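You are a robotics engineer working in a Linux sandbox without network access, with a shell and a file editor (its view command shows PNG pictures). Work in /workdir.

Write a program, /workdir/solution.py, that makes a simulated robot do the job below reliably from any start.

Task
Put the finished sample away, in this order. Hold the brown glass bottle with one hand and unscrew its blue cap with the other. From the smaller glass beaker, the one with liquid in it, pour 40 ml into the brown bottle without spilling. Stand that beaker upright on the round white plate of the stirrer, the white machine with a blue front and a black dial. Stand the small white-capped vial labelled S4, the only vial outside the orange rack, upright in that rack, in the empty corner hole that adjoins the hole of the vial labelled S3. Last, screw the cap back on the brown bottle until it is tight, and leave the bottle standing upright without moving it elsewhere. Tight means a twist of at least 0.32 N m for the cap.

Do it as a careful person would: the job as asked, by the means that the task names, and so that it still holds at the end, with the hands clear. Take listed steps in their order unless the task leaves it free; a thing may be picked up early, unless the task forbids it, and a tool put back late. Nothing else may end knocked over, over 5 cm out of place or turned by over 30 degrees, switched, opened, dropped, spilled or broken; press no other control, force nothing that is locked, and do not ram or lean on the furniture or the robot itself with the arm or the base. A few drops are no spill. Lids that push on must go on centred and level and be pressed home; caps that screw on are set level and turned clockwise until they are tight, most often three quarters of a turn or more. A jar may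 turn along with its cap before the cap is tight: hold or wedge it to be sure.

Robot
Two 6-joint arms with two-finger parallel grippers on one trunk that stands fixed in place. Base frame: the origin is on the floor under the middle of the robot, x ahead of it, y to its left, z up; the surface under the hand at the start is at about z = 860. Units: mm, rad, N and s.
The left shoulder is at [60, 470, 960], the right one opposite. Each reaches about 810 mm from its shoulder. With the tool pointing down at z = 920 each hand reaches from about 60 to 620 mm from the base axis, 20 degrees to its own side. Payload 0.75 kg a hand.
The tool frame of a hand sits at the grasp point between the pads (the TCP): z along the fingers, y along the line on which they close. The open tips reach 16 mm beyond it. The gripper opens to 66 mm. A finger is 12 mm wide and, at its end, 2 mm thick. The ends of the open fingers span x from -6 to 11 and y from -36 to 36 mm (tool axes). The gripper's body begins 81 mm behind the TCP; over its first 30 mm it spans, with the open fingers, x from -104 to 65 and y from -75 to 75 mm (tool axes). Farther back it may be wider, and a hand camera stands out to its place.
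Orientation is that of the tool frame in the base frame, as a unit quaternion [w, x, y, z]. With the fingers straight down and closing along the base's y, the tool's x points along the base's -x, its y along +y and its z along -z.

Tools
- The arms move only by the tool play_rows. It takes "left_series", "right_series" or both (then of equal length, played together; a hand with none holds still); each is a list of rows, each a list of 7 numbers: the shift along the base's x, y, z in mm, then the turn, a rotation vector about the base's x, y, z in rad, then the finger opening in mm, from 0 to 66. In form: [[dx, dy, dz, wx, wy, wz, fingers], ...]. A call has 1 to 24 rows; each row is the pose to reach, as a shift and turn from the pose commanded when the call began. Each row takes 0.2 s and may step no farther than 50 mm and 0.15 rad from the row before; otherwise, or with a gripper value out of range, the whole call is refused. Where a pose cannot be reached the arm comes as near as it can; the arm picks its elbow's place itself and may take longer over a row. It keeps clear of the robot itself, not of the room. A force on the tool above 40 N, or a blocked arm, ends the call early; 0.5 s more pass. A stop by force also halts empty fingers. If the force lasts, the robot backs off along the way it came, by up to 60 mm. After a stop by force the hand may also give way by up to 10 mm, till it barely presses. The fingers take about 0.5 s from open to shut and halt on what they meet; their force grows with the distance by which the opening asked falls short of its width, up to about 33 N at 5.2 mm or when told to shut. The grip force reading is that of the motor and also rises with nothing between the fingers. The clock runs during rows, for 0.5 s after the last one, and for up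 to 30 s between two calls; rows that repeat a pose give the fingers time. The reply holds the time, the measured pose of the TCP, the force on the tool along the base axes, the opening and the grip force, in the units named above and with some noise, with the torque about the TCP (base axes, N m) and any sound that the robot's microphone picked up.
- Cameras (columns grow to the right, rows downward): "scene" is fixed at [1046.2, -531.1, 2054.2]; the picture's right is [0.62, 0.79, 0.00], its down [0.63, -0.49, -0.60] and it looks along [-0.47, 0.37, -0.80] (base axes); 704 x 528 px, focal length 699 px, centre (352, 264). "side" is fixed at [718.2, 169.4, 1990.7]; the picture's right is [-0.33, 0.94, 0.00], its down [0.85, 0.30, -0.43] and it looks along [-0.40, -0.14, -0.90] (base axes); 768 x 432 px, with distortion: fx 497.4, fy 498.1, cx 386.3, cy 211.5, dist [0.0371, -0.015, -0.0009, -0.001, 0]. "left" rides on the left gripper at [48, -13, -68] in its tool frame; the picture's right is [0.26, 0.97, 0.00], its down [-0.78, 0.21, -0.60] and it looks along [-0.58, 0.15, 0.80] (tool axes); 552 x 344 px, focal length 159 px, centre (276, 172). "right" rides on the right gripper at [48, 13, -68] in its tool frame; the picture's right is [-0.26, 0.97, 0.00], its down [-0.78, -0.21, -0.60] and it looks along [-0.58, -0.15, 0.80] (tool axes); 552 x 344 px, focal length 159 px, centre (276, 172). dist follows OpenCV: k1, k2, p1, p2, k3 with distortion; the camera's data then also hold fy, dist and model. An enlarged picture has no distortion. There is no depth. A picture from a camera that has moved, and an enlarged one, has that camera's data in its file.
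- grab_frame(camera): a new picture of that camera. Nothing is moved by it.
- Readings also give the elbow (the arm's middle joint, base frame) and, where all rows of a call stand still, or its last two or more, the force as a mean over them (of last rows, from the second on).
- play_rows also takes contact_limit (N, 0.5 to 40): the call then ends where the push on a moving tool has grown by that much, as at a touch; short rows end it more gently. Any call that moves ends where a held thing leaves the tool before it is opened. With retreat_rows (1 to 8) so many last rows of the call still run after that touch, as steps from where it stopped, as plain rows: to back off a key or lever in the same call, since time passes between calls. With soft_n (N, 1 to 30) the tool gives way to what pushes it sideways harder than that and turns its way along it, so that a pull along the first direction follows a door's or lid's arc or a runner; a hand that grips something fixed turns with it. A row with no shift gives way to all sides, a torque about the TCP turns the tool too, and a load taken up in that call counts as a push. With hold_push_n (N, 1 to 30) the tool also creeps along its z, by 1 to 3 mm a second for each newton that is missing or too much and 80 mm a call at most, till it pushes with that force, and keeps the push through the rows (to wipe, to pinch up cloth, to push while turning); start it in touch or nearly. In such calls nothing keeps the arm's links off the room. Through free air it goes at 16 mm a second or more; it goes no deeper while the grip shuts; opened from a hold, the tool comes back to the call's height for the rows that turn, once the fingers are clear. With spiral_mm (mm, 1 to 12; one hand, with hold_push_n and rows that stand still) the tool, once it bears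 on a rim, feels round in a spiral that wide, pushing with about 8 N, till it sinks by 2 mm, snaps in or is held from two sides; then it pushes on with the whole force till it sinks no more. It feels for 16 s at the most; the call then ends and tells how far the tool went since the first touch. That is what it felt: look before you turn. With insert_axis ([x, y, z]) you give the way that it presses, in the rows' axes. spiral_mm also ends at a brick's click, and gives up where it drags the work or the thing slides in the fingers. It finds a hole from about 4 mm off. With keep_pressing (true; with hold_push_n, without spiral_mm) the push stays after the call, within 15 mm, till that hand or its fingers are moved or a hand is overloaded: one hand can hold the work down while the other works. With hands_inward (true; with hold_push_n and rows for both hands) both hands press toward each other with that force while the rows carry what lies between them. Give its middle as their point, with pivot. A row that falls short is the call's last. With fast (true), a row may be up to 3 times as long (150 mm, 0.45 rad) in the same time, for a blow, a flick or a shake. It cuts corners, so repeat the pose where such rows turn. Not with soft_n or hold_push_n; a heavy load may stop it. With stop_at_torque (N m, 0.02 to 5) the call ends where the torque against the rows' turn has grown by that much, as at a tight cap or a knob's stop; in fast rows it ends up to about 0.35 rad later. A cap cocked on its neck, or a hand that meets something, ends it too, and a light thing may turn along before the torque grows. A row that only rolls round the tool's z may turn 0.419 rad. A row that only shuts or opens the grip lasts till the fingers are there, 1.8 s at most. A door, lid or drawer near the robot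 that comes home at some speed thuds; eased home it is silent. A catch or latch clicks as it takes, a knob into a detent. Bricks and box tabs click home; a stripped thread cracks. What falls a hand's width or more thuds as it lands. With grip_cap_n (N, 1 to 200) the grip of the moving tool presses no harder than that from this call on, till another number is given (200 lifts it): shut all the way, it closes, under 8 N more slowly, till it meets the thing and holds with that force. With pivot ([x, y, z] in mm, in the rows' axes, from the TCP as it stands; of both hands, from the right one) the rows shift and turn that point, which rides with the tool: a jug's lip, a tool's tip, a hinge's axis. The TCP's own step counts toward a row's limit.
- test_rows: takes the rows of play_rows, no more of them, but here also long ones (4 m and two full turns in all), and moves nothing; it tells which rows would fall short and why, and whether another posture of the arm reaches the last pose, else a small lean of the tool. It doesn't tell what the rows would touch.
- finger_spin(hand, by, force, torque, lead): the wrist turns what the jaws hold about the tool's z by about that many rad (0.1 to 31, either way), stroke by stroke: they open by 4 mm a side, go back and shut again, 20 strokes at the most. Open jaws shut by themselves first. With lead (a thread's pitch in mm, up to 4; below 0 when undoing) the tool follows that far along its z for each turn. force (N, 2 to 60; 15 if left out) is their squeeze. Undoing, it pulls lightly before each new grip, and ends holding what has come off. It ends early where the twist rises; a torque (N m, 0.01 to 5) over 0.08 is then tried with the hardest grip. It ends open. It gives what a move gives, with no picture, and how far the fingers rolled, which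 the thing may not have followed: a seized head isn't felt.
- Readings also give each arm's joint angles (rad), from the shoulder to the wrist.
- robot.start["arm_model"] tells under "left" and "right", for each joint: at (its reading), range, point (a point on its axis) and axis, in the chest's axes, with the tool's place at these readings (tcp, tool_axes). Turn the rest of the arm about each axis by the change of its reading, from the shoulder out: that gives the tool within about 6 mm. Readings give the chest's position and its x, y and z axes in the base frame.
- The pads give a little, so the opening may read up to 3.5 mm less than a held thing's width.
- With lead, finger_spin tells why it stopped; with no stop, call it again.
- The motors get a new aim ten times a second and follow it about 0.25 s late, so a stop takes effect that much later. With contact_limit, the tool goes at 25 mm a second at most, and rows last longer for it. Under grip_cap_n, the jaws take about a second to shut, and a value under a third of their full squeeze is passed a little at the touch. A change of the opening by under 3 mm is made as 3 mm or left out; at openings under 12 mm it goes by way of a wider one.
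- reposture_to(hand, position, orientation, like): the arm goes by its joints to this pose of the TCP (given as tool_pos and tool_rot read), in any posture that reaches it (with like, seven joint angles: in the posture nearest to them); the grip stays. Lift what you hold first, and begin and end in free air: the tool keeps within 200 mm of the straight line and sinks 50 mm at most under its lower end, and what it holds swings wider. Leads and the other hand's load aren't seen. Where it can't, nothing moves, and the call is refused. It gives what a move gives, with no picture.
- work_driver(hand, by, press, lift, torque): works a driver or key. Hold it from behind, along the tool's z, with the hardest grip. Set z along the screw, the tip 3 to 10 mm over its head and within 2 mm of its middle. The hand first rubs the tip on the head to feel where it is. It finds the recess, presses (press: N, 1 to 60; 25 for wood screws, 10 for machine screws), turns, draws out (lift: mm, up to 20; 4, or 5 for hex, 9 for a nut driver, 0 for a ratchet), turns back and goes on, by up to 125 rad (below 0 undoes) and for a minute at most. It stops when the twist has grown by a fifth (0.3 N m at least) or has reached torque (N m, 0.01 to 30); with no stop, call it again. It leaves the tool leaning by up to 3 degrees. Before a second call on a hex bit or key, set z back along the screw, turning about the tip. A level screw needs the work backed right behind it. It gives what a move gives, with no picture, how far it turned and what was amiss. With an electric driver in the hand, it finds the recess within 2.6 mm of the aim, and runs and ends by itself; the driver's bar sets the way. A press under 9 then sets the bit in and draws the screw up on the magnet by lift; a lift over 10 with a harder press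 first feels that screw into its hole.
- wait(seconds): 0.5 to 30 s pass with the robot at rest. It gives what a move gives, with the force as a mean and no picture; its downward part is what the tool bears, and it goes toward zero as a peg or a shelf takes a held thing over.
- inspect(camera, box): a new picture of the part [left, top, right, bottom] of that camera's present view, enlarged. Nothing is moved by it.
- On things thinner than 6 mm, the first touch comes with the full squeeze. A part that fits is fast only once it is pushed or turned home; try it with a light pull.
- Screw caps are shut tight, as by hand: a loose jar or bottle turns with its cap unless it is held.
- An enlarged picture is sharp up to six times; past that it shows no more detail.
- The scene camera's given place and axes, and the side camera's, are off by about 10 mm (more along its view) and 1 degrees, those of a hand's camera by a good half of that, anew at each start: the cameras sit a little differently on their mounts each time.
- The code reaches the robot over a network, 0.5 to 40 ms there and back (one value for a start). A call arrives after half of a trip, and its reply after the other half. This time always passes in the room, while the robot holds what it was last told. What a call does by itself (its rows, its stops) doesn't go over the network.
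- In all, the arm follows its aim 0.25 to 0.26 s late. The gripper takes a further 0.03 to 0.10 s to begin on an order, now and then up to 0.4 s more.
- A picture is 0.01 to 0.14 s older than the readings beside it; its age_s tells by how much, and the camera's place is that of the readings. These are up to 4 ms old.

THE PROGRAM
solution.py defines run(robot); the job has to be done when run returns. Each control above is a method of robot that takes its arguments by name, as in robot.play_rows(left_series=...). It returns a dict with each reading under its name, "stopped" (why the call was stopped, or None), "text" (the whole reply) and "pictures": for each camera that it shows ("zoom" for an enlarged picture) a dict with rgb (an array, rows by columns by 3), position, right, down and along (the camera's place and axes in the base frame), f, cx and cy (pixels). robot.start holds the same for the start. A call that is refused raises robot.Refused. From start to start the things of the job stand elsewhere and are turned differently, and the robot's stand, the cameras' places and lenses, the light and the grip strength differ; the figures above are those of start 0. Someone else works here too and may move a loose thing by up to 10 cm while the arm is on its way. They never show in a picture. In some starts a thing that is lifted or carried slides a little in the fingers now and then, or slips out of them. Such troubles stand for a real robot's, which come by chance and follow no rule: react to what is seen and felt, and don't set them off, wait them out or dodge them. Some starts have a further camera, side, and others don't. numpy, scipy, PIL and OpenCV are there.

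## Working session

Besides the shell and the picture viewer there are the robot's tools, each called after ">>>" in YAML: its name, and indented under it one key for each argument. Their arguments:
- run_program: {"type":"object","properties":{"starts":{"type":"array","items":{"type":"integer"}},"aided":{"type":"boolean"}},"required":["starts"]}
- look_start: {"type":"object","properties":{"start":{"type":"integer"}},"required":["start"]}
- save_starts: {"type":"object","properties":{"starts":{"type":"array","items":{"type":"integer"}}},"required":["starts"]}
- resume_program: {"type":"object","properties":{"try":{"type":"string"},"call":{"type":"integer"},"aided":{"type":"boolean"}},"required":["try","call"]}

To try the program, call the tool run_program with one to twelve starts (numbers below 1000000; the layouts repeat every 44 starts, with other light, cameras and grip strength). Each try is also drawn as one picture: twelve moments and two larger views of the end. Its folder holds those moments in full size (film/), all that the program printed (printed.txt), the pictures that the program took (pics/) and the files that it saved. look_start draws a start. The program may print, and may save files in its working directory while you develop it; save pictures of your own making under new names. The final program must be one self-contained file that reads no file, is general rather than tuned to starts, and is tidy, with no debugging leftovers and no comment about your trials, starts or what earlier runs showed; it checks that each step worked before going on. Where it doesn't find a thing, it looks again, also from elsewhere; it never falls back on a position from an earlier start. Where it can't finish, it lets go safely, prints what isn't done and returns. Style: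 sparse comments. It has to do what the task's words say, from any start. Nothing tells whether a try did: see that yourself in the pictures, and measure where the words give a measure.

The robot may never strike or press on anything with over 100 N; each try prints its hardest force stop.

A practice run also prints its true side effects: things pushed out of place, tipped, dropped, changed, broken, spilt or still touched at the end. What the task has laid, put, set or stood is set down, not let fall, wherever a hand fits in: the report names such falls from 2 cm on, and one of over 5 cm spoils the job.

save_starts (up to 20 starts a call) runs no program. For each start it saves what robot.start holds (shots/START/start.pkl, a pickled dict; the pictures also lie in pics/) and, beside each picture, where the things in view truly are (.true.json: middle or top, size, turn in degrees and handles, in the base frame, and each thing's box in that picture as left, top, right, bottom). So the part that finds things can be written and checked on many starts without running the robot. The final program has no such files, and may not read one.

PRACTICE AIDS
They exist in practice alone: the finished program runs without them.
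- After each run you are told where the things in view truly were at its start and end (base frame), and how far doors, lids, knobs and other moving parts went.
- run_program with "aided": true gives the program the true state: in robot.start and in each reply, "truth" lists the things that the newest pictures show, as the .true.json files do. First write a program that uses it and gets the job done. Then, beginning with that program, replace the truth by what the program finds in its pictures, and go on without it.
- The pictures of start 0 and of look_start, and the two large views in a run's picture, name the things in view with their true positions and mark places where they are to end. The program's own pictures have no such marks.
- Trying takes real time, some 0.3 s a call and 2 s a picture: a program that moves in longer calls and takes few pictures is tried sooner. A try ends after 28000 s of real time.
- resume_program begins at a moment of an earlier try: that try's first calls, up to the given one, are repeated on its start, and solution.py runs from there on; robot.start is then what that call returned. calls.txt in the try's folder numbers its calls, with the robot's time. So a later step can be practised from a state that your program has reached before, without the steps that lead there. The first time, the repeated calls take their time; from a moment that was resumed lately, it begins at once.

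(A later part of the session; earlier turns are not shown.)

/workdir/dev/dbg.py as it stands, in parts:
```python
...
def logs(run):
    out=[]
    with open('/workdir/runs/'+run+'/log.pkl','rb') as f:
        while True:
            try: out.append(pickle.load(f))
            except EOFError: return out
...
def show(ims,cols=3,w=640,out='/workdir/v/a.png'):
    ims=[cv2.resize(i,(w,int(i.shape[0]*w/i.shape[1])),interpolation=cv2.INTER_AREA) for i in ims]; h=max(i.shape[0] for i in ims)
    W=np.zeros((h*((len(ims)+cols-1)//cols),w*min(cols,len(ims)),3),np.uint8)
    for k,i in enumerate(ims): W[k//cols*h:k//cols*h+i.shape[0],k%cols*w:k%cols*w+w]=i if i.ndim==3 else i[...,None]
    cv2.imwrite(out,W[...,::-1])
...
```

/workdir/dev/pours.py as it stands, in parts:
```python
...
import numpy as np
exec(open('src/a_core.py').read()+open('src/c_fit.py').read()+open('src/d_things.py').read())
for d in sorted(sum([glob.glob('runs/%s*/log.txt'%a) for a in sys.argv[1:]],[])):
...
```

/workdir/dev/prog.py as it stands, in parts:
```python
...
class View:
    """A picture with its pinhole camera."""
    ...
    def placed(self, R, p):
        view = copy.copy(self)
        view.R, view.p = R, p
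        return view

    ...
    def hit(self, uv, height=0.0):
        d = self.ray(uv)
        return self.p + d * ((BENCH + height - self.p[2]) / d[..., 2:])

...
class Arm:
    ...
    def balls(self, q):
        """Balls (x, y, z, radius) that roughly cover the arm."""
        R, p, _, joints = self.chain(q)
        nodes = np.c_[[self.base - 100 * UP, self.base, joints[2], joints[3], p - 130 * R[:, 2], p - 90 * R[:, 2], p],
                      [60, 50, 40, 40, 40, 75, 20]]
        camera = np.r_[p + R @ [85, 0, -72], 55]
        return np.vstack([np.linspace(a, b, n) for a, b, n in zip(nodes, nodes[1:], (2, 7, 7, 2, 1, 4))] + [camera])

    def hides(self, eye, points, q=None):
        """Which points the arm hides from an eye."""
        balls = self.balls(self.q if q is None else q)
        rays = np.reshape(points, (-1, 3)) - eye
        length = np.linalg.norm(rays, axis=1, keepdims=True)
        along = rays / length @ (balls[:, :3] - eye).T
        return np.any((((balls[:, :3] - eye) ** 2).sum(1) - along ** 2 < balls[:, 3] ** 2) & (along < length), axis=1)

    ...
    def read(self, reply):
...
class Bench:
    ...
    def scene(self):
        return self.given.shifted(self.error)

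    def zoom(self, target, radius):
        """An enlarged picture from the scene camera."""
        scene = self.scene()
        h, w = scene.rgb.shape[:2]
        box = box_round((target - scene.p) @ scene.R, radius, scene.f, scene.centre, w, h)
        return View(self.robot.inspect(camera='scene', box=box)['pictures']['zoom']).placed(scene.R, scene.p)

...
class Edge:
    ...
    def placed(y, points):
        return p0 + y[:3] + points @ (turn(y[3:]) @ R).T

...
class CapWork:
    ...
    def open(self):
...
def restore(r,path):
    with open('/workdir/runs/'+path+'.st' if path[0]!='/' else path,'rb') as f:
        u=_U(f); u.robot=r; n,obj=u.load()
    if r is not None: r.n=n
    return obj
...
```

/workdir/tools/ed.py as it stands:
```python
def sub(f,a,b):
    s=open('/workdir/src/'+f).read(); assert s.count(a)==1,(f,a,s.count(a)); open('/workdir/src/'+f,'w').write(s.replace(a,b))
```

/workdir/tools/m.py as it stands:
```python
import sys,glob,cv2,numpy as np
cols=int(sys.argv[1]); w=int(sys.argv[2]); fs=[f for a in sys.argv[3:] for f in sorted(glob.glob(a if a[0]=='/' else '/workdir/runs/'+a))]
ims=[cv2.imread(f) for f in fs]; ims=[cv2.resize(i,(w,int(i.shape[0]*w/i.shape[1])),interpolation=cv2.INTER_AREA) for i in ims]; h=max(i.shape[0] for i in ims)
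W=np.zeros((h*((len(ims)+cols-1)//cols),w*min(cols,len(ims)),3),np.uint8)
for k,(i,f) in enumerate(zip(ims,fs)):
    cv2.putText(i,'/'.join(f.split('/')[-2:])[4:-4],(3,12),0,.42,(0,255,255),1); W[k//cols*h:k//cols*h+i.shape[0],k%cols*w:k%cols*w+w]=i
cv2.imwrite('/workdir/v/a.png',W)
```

```bash
cd /workdir; cat > tools/pn.sh <<'E'
#!/bin/bash
# pn.sh run from to: calls with picture names
cd /workdir/runs/$1
python3 - $2 $3 <<'P'
import sys,glob,os
pics=iter(sorted(os.path.basename(f)[:3] for f in glob.glob('pics/*zoom.png'))); out=[]
for l in open('calls.txt'):
    w=l.split()
    if not w or not w[0].isdigit(): continue
    s='%s:%s %s'%(w[0],w[1],'#'+next(pics,'?') if w[3]=='inspect' else w[3][:4]+' '.join(w[4:]))
    if int(sys.argv[1])<=int(w[0])<=int(sys.argv[2]): out.append(s)
print(' | '.join(out))
P
E
chmod +x tools/pn.sh; tools/pn.sh 062_start308 120 185; ls runs/062_start308/film
```

```text
120:251.4 play | 121:252.9 play | 122:255.4 play | 123:257.1 play | 124:258.7 play | 125:260.2 play | 126:264.8 play | 127:267.5 play | 128:267.5 #154 | 129:268.7 play | 130:268.8 #156 | 131:269.5 play | 132:271.9 play | 133:271.9 #159 | 134:273.6 play | 135:273.7 #161 | 136:273.7 #162 | 137:275.9 play | 138:275.9 #164 | 139:276.0 #165 | 140:276.0 #166 | 141:282.1 play | 142:282.1 #169 | 143:284.9 play | 144:285.0 #171 | 145:287.6 wait | 146:287.6 #173 | 147:289.4 play | 148:291.3 play | 149:293.4 play | 150:294.7 play | 151:296.7 play | 152:296.7 #179 | 153:299.1 play | 154:301.4 play | 155:302.6 play | 156:303.3 play | 157:308.7 play | 158:309.6 play | 159:310.7 play | 160:313.5 play | 161:313.5 #189 | 162:316.1 play | 163:318.8 play | 164:318.9 #193 | 165:319.6 play | 166:322.0 play | 167:322.0 #196 | 168:323.8 play | 169:323.8 #198 | 170:323.9 #199 | 171:325.7 play |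 172:327.2 play | 173:329.8 play | 174:329.8 #203 | 175:332.2 play | 176:332.2 #205 | 177:334.6 play | 178:334.6 #208 | 179:334.6 #209 | 180:338.1 play | 181:338.1 #211 | 182:341.7 play | 183:341.7 #213 | 184:346.3 play | 185:346.3 #215
00_0s.png
01_28s.png
02_61s.png
03_103s.png
04_160s.png
05_203s.png
06_253s.png
07_316s.png
08_394s.png
09_520s.png
10_646s.png
11_765s.png
```

```bash
cd /workdir; tools/pn.sh 062_start306 115 235; echo; tools/pn.sh 062_start300 255 350
```

```text
115:252.1 play | 116:254.1 play | 117:255.0 play | 118:255.8 play | 119:257.1 play | 120:258.8 play | 121:260.6 play | 122:262.3 play | 123:264.1 play | 124:266.0 play | 125:268.1 play | 126:268.8 play | 127:270.1 play | 128:271.7 play | 129:274.0 play | 130:275.8 play | 131:277.3 play | 132:278.8 play | 133:282.8 play | 134:286.4 play | 135:286.4 #161 | 136:287.6 play | 137:287.7 #163 | 138:288.5 play | 139:290.8 play | 140:290.9 #166 | 141:292.6 play | 142:292.7 #168 | 143:292.7 #169 | 144:294.9 play | 145:295.0 #171 | 146:295.1 #172 | 147:295.2 #173 | 148:298.7 play | 149:298.7 #175 | 150:300.9 play | 151:300.9 #177 | 152:303.6 wait | 153:303.6 #180 | 154:305.4 play | 155:307.7 play | 156:309.7 play | 157:311.0 play | 158:313.0 play | 159:313.0 #186 | 160:315.5 play | 161:317.4 play | 162:321.8 play | 163:321.8 #191 | 164:322.6 #192 | 165:325.6 play | 166:325.6 #194 | 167:327.4 play | 168:329.3 play | 169:329.3 #197 | 170:335.2 play | 171:336.6 play | 172:342.1 wait | 173:345.2 play | 174:347.0 play | 175:351.1 play | 176:351.2 #205 | 177:353.6 play | 178:353.6 #207 | 179:356.2 wait | 180:356.2 #209 | 181:358.5 play | 182:360.5 play | 183:362.4 play | 184:364.4 play | 185:366.3 play | 186:368.2 play | 187:370.2 play | 188:372.1 play | 189:373.1 play | 190:373.8 play | 191:375.1 play | 192:377.3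 play | 193:379.0 play | 194:379.8 play | 195:381.5 play | 196:383.2 play | 197:385.8 play | 198:385.9 #229 | 199:387.6 play | 200:387.7 #231 | 201:387.7 #232 | 202:389.9 play | 203:390.0 #234 | 204:390.1 #235 | 205:390.2 #236 | 206:393.6 play | 207:393.7 #238 | 208:395.7 play | 209:395.7 #240 | 210:398.3 wait | 211:398.4 #242 | 212:400.2 play | 213:402.5 play | 214:404.5 play | 215:405.8 play | 216:407.7 play | 217:407.8 #249 | 218:410.5 play | 219:412.4 play | 220:416.8 play | 221:416.9 #253 | 222:417.6 #254 | 223:420.6 play | 224:420.6 #256 | 225:422.2 play | 226:422.3 #259 | 227:426.8 play | 228:432.3 wait | 229:435.5 play | 230:437.2 play | 231:441.4 play | 232:441.4 #265 | 233:443.8 play | 234:443.8 #267 | 235:446.4 wait

255:461.8 play | 256:461.8 #291 | 257:461.9 #292 | 258:462.0 #293 | 259:463.9 play | 260:465.4 play | 261:468.7 play | 262:468.7 #297 | 263:471.5 play | 264:471.5 #299 | 265:473.2 play | 266:473.2 #301 | 267:473.2 #302 | 268:475.4 play | 269:475.4 #305 | 270:475.5 #306 | 271:477.7 play | 272:477.7 #308 | 273:479.7 play | 274:479.7 #310 | 275:482.2 wait | 276:482.2 #312 | 277:484.1 play | 278:486.0 play | 279:488.6 play | 280:489.9 play | 281:491.9 play | 282:491.9 #318 | 283:494.6 play | 284:496.1 play | 285:498.7 play | 286:498.7 #322 | 287:499.9 play | 288:499.9 #324 | 289:502.5 wait | 290:502.5 #327 | 291:505.7 play | 292:505.7 #329 | 293:508.2 play | 294:510.1 play | 295:512.0 play | 296:514.0 play | 297:515.9 play | 298:517.8 play | 299:519.7 play | 300:521.6 play | 301:523.5 play | 302:524.4 play | 303:525.1 play | 304:526.5 play | 305:528.6 play | 306:530.3 play | 307:532.2 play | 308:532.2 #346 | 309:535.2 play | 310:539.2 play | 311:539.2 #349 | 312:540.9 play | 313:540.9 #351 | 314:540.9 #352 | 315:541.0 #353 | 316:542.8 play | 317:548.4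 play | 318:550.5 play | 319:550.5 #357 | 320:551.6 play | 321:551.6 #359 | 322:551.7 #360 | 323:553.5 play | 324:555.0 play | 325:555.9 play | 326:558.2 play | 327:558.2 #366 | 328:560.1 play | 329:560.1 #368 | 330:560.2 #369 | 331:562.9 play | 332:564.9 play | 333:566.8 play | 334:568.7 play | 335:570.6 play | 336:572.5 play | 337:573.8 play | 338:573.8 #377 | 339:575.6 play | 340:575.6 #379 | 341:577.4 play | 342:579.5 play | 343:581.9 play | 344:581.9 #383 | 345:583.9 play | 346:583.9 #385 | 347:585.8 play | 348:587.6 play | 349:588.5 play | 350:591.0 play
```

```bash
cd /workdir; tools/pn.sh 062_start306 235 290; echo; tools/pn.sh 062_start300 350 410
```

```text
235:446.4 wait | 236:446.4 #270 | 237:448.6 play | 238:450.6 play | 239:452.5 play | 240:454.4 play | 241:456.4 play | 242:458.3 play | 243:460.2 play | 244:462.2 play | 245:463.1 play | 246:463.8 play | 247:465.2 play | 248:467.3 play | 249:468.9 play | 250:470.7 play | 251:471.4 play | 252:473.3 play | 253:475.1 play | 254:477.6 play | 255:477.6 #290 | 256:479.4 play | 257:479.4 #292 | 258:479.5 #293 | 259:481.9 play | 260:482.0 #295 | 261:483.4 play | 262:484.1 play | 263:485.8 play | 264:487.6 play | 265:490.4 play | 266:491.1 play | 267:494.6 play | 268:494.7 #303 | 269:497.9 play | 270:501.5 play | 271:501.5 #307 | 272:502.3 play | 273:504.7 play | 274:506.4 play | 275:506.5 #311 | 276:508.7 play | 277:508.7 #313 | 278:508.8 #314 | 279:510.7 play | 280:512.2 play | 281:515.2 play | 282:515.2 #318 | 283:517.4 play | 284:519.2 play | 285:519.2 #321 | 286:521.4 play | 287:521.5 #323 | 288:523.7 play | 289:525.6 play | 290:528.2 wait

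350:591.0 play | 351:593.2 play | 352:593.2 #392 | 353:595.1 play | 354:597.1 play | 355:599.0 play | 356:600.9 play | 357:602.8 play | 358:604.7 play | 359:606.6 play | 360:608.5 play | 361:609.5 play | 362:610.2 play | 363:611.9 play | 364:613.6 play | 365:615.2 play | 366:616.1 play | 367:617.8 play | 368:619.5 play | 369:625.0 play | 370:626.9 play | 371:627.6 play | 372:628.8 play | 373:629.5 play | 374:632.4 play | 375:632.4 #416 | 376:635.3 play | 377:640.7 play | 378:643.0 play | 379:644.1 play | 380:644.1 #421 | 381:645.9 play | 382:647.4 play | 383:648.3 play | 384:650.7 play | 385:652.6 play | 386:652.6 #428 | 387:655.1 play | 388:657.1 play | 389:659.0 play | 390:660.8 play | 391:660.8 #433 | 392:662.6 play | 393:662.6 #435 | 394:664.3 play | 395:666.3 play | 396:668.7 play | 397:670.6 play | 398:672.5 play | 399:672.5 #441 | 400:675.1 play | 401:675.1 #443 | 402:675.2 #444 | 403:677.2 play | 404:679.1 play | 405:681.0 play | 406:682.9 play | 407:684.9 play | 408:686.8 play | 409:688.7 play | 410:690.6 play
```

```bash
cd /workdir; python3 tools/m.py 3 600 062_start306/pics/{290,295}_zoom.png 062_start300/pics/{357,359,360,416,421}_zoom.png
```

```text
(no output)
```

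View /workdir/v/a.png

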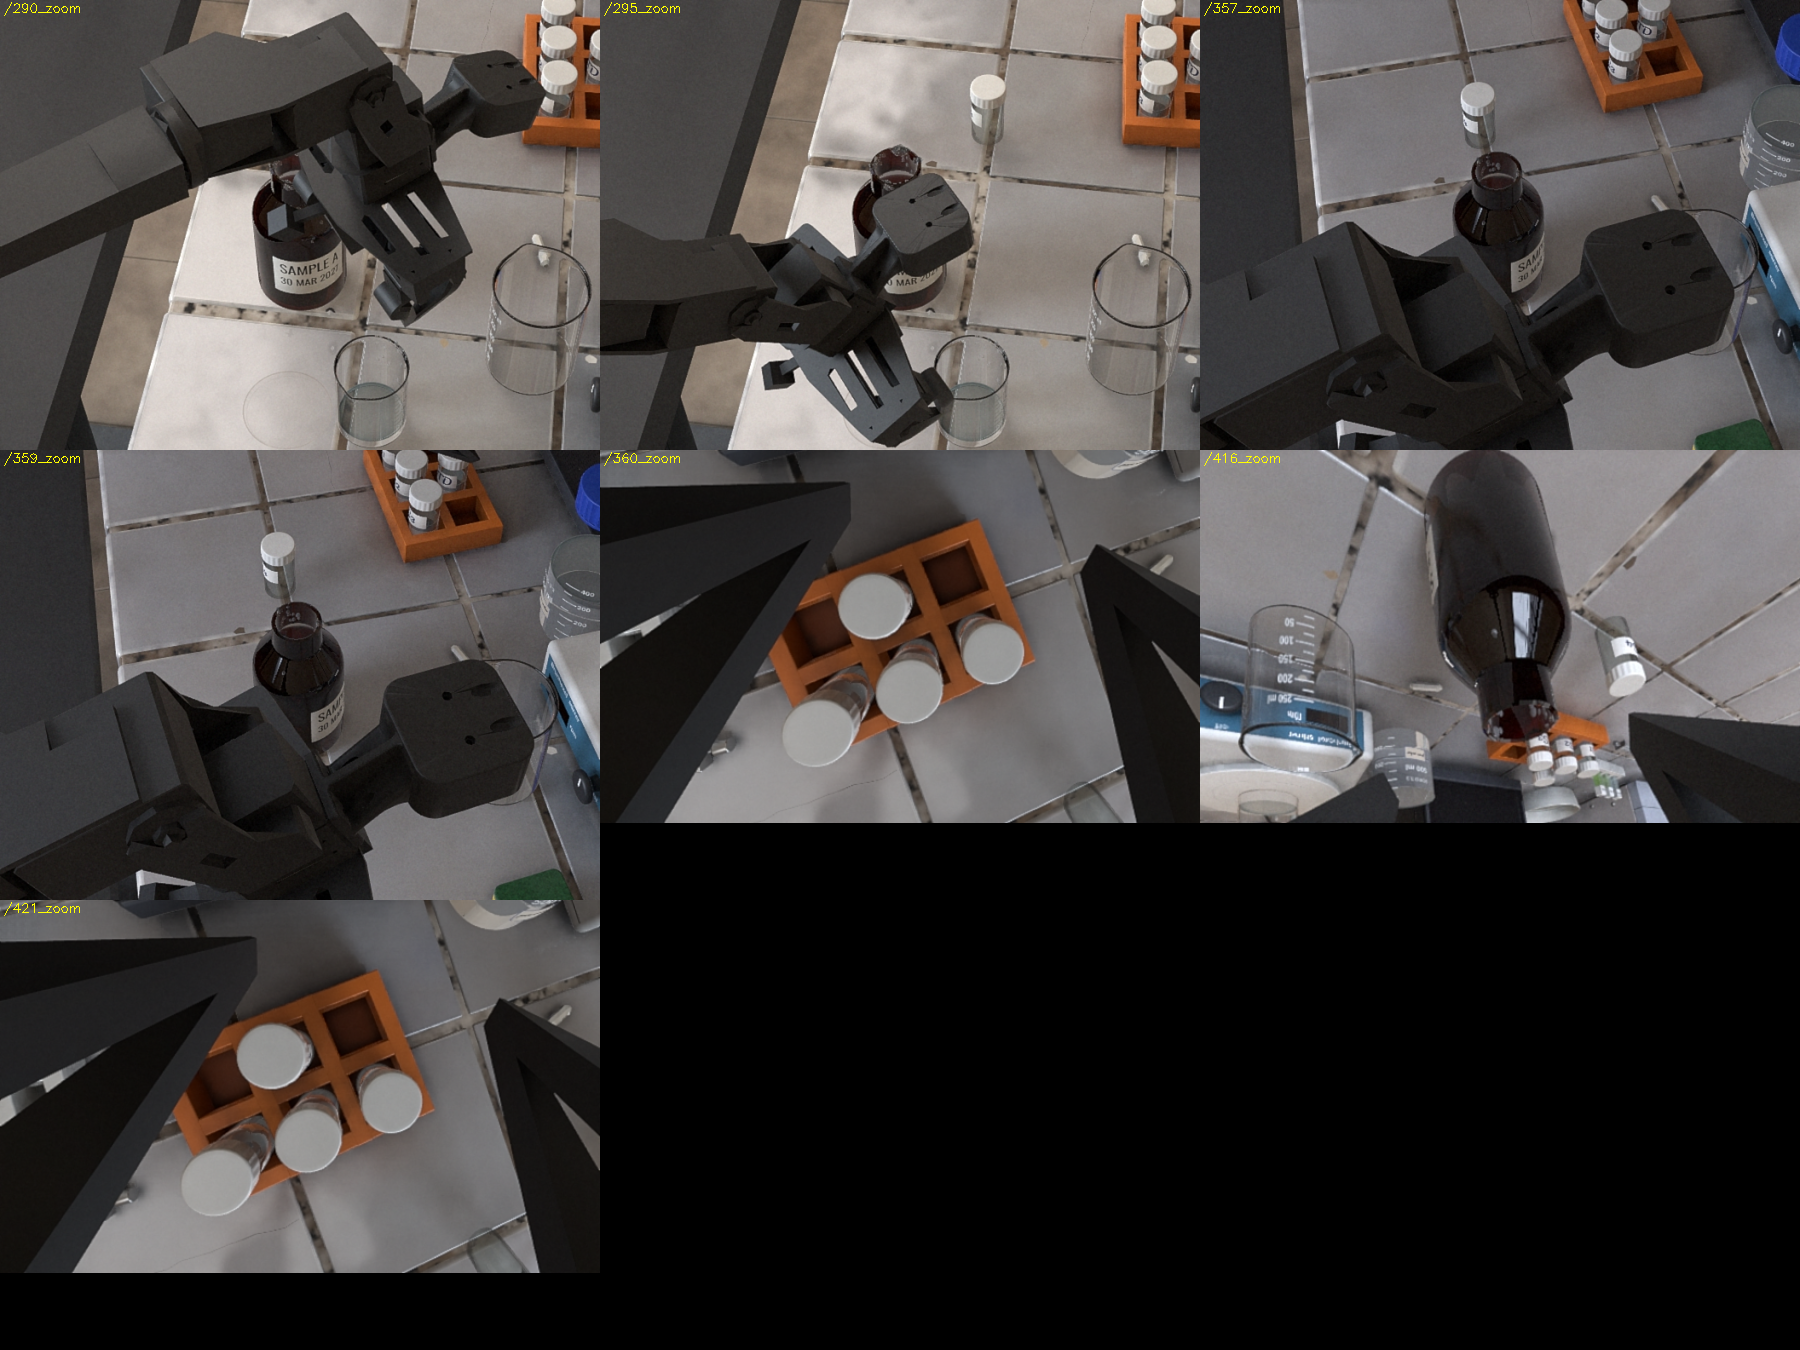

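```bash
cd /workdir/dev; cat > o3.py <<'E'
from dbg import *
import json,os
ims=[]
for run in sys.argv[1:]:
    job=restore(None,run+'/s1')[1][0]; L=logs(run); pics=iter(sorted(glob.glob('/workdir/runs/%s/pics/*zoom.png'%run))); last=None; k=0
    for e in L:
        if 'left_tool_pos' in e['out']: last=e['out']
        if e['call']=='inspect':
            f=next(pics)
            if e['kw']['camera']=='scene' and e['n']>60:
                d=dict(e['out']['pictures']['zoom']); d['rgb']=cv2.imread(f)[...,::-1].copy(); sc=job.bench.scene(); v=View(d).placed(sc.R,sc.p)
                if v.f>3000: continue
                im=v.rgb.copy(); cover=0
                u=np.dstack(np.meshgrid(np.arange(0,im.shape[1],4),np.arange(0,im.shape[0],4)))+2.
                pts=v.hit(u); m=np.zeros(u.shape[:2],bool)
                for h in job.hands:
                    h.read(last); m|=h.hides(v.p,pts).reshape(m.shape)
                if m.mean()<.2: continue
                k+=1
                if k%3: continue
                M=cv2.resize(m.astype(np.uint8),im.shape[1::-1],interpolation=cv2.INTER_NEAREST)
                cs,_=cv2.findContours(M,cv2.RETR_LIST,cv2.CHAIN_APPROX_NONE); cv2.drawContours(im,cs,-1,(255,0,0),2); ims.append(im)
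print(len(ims)); show(ims[:16],4,450)
E
cat ../src/[a-y]_*.py harness.py > prog.py; python3 o3.py 061_start233 061_start201 061_start205
```

```text
5
```

View /workdir/v/a.png

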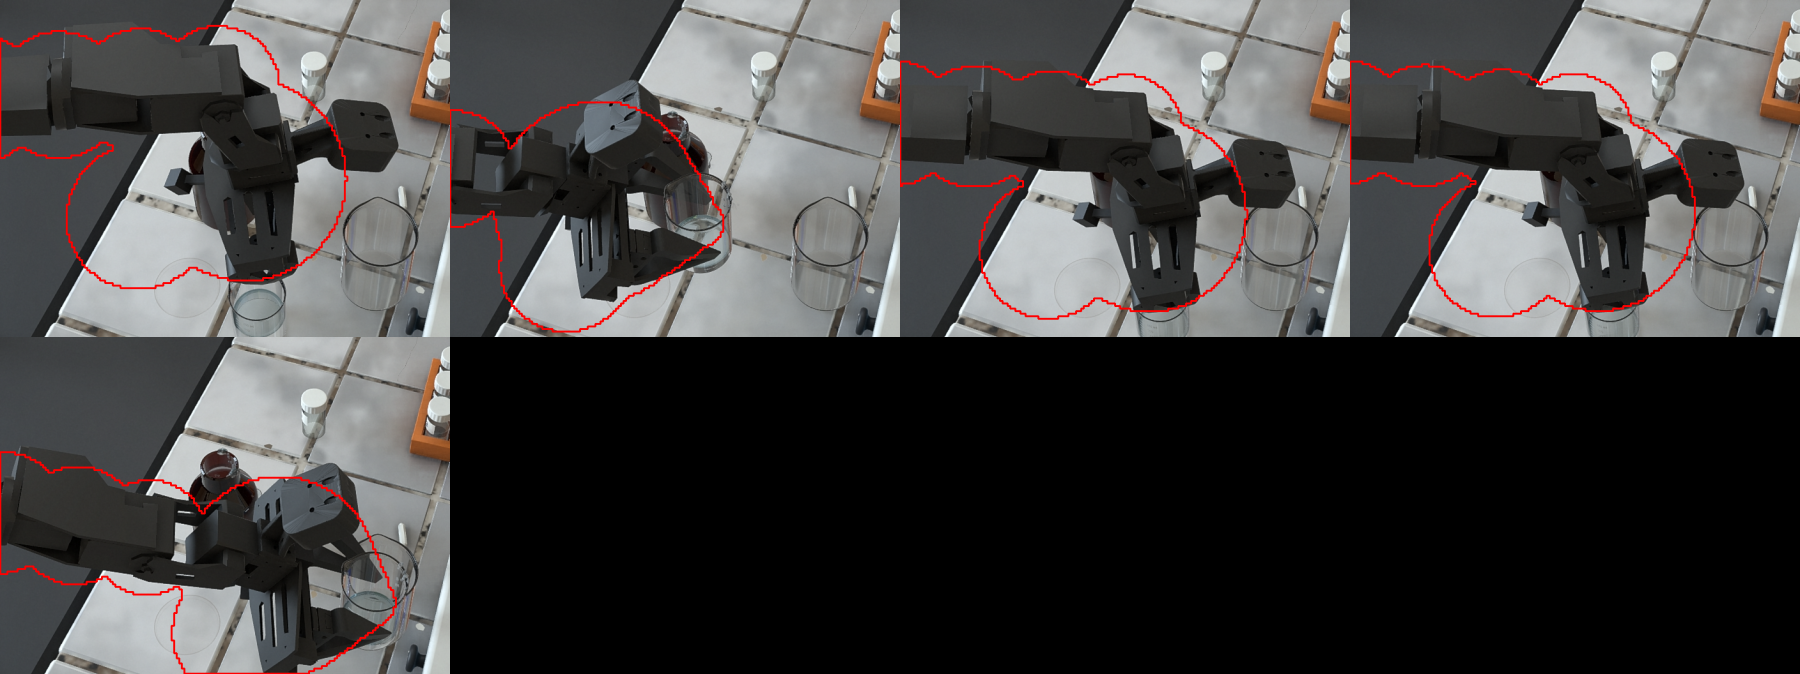

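```bash
cd /workdir; PYTHONPATH=tools python3 - <<'E'
from ed import sub
sub('a_core.py', """                      [60, 50, 40, 40, 40, 75, 20]]
        camera = np.r_[p + R @ [85, 0, -72], 55]
        return np.vstack([np.linspace(a, b, n) for a, b, n in zip(nodes, nodes[1:], (2, 7, 7, 2, 1, 4))] + [camera])""",
"""                      [60, 50, 45, 45, 45, 80, 25]]
        parts = np.c_[p + np.array([[-90, 0, -95], [0, 30, -10], [0, -30, -10]]) @ R.T, [42, 25, 25]]
        return np.vstack([np.linspace(a, b, n) for a, b, n in zip(nodes, nodes[1:], (2, 7, 9, 2, 1, 4))] + [parts])""")
E
cd dev; cat ../src/[a-y]_*.py harness.py > prog.py; sed -i 's/if m.mean()<.2/if m.mean()<.1/; s/k%3/k%4/' o3.py; python3 o3.py 061_start233 061_start201 061_start205 061_start203 061_start236
```

```text
31
```

View /workdir/v/a.png

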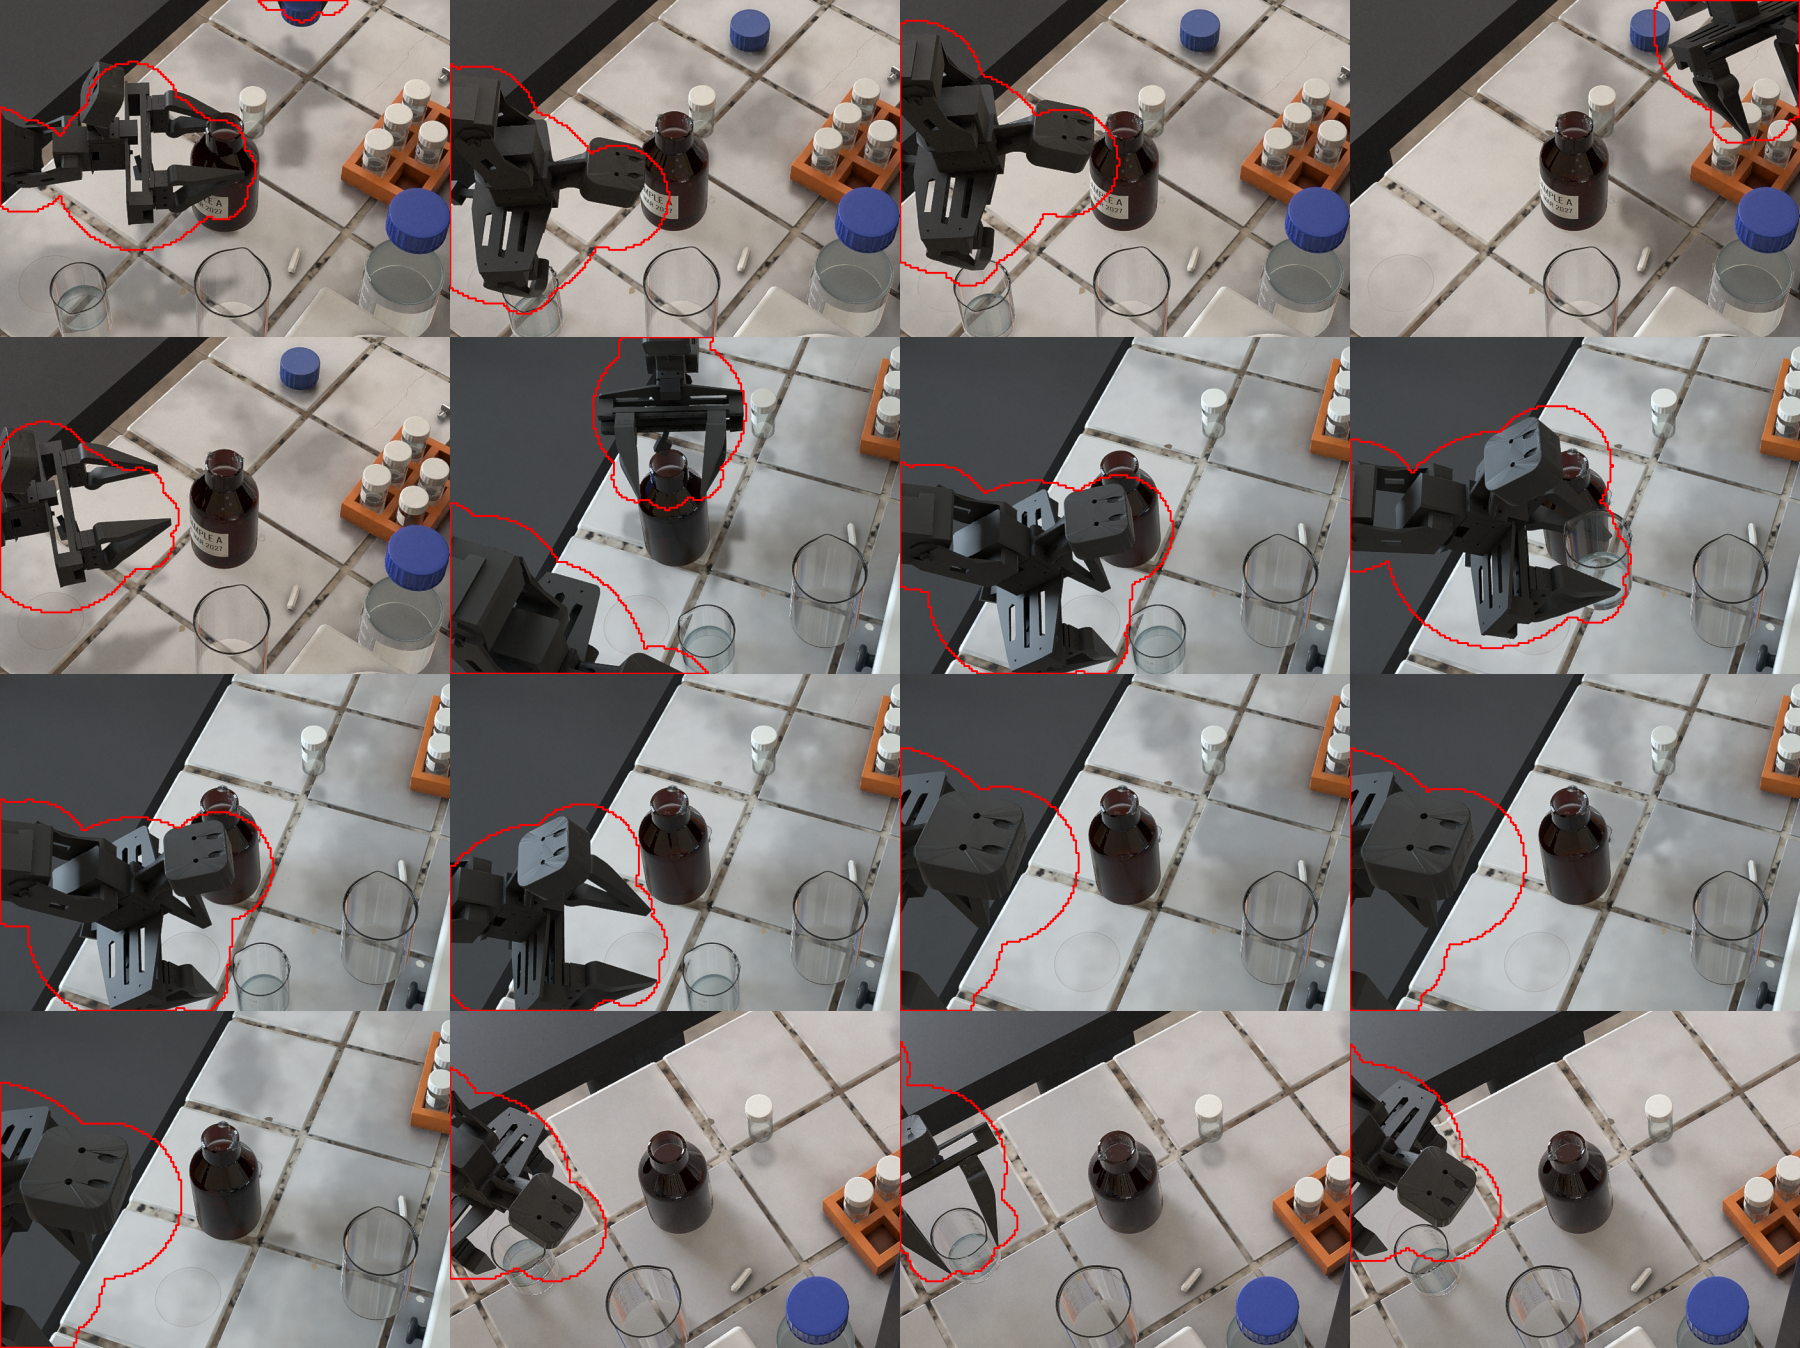

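```bash
cd /workdir; sed -i 's/\[\[-90, 0, -95\], \[0, 30/[[-86, 0, -105], [0, 30/' src/a_core.py; tools/pn.sh 062_start309 335 470
```

```text
335:596.7 play | 336:596.8 #376 | 337:598.6 play | 338:598.6 #378 | 339:598.7 #379 | 340:600.7 play | 341:603.5 play | 342:605.4 play | 343:606.4 play | 344:607.7 play | 345:609.1 play | 346:609.8 play | 347:612.1 play | 348:612.1 #388 | 349:614.1 play | 350:614.1 #390 | 351:614.2 #391 | 352:616.8 play | 353:618.8 play | 354:620.7 play | 355:622.1 play | 356:622.1 #397 | 357:624.1 play | 358:624.1 #399 | 359:624.2 #400 | 360:626.0 play | 361:628.0 play | 362:631.3 play | 363:631.4 #404 | 364:633.4 play | 365:635.3 play | 366:635.4 #407 | 367:637.4 play | 368:637.5 #409 | 369:639.6 play | 370:641.5 play | 371:643.5 play | 372:645.4 play | 373:646.5 play | 374:648.4 play | 375:650.4 play | 376:652.3 play | 377:654.3 play | 378:655.2 play | 379:673.6 play | 380:675.9 play | 381:678.3 play | 382:680.0 play | 383:683.8 play | 384:683.9 #426 | 385:686.0 play | 386:686.1 #428 | 387:686.2 #429 | 388:688.1 play | 389:690.1 play | 390:692.0 play | 391:694.0 play | 392:695.9 play | 393:697.9 play | 394:698.8 play | 395:699.6 play | 396:701.8 play | 397:703.5 play | 398:705.3 play | 399:707.0 play | 400:708.8 play | 401:710.8 play | 402:711.5 play | 403:713.4 play | 404:714.1 play | 405:715.5 play | 406:717.2 play | 407:719.0 play | 408:720.5 play | 409:724.7 play | 410:725.5 play | 411:728.9 play | 412:728.9 #456 | 413:732.1 play | 414:735.5 play | 415:735.6 #459 | 416:739.0 play | 417:739.0 #461 | 418:740.2 play | 419:742.2 play | 420:746.2 play | 421:751.0 play | 422:751.1 #466 | 423:753.3 play | 424:753.4 #468 | 425:756.2 play | 426:756.2 #470 | 427:758.0 play | 428:758.0 #472 | 429:758.1 #473 | 430:760.1 play | 431:762.9 play | 432:764.8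 play | 433:765.8 play | 434:767.1 play | 435:768.5 play | 436:769.2 play | 437:771.4 play | 438:771.5 #483 | 439:773.5 play | 440:773.5 #485 | 441:773.6 #486 | 442:776.2 play | 443:777.6 play | 444:777.6 #489 | 445:779.6 play | 446:779.6 #491 | 447:779.7 #492 | 448:781.5 play | 449:783.4 play | 450:786.8 play | 451:786.9 #496 | 452:788.8 play | 453:790.8 play | 454:792.7 play | 455:794.7 play | 456:796.6 play | 457:798.6 play | 458:798.6 #503 | 459:800.7 play | 460:802.6 play | 461:802.6 #506 | 462:804.7 play | 463:806.6 play | 464:808.6 play | 465:809.5 play | 466:811.5 play | 467:813.4 play | 468:815.4 play | 469:817.3 play | 470:818.3 play
```

```bash
cd /workdir; python3 tools/m.py 3 600 062_start309/pics/{400,404,407,409,426,429,492,503,506}_zoom.png
```

```text
(no output)
```

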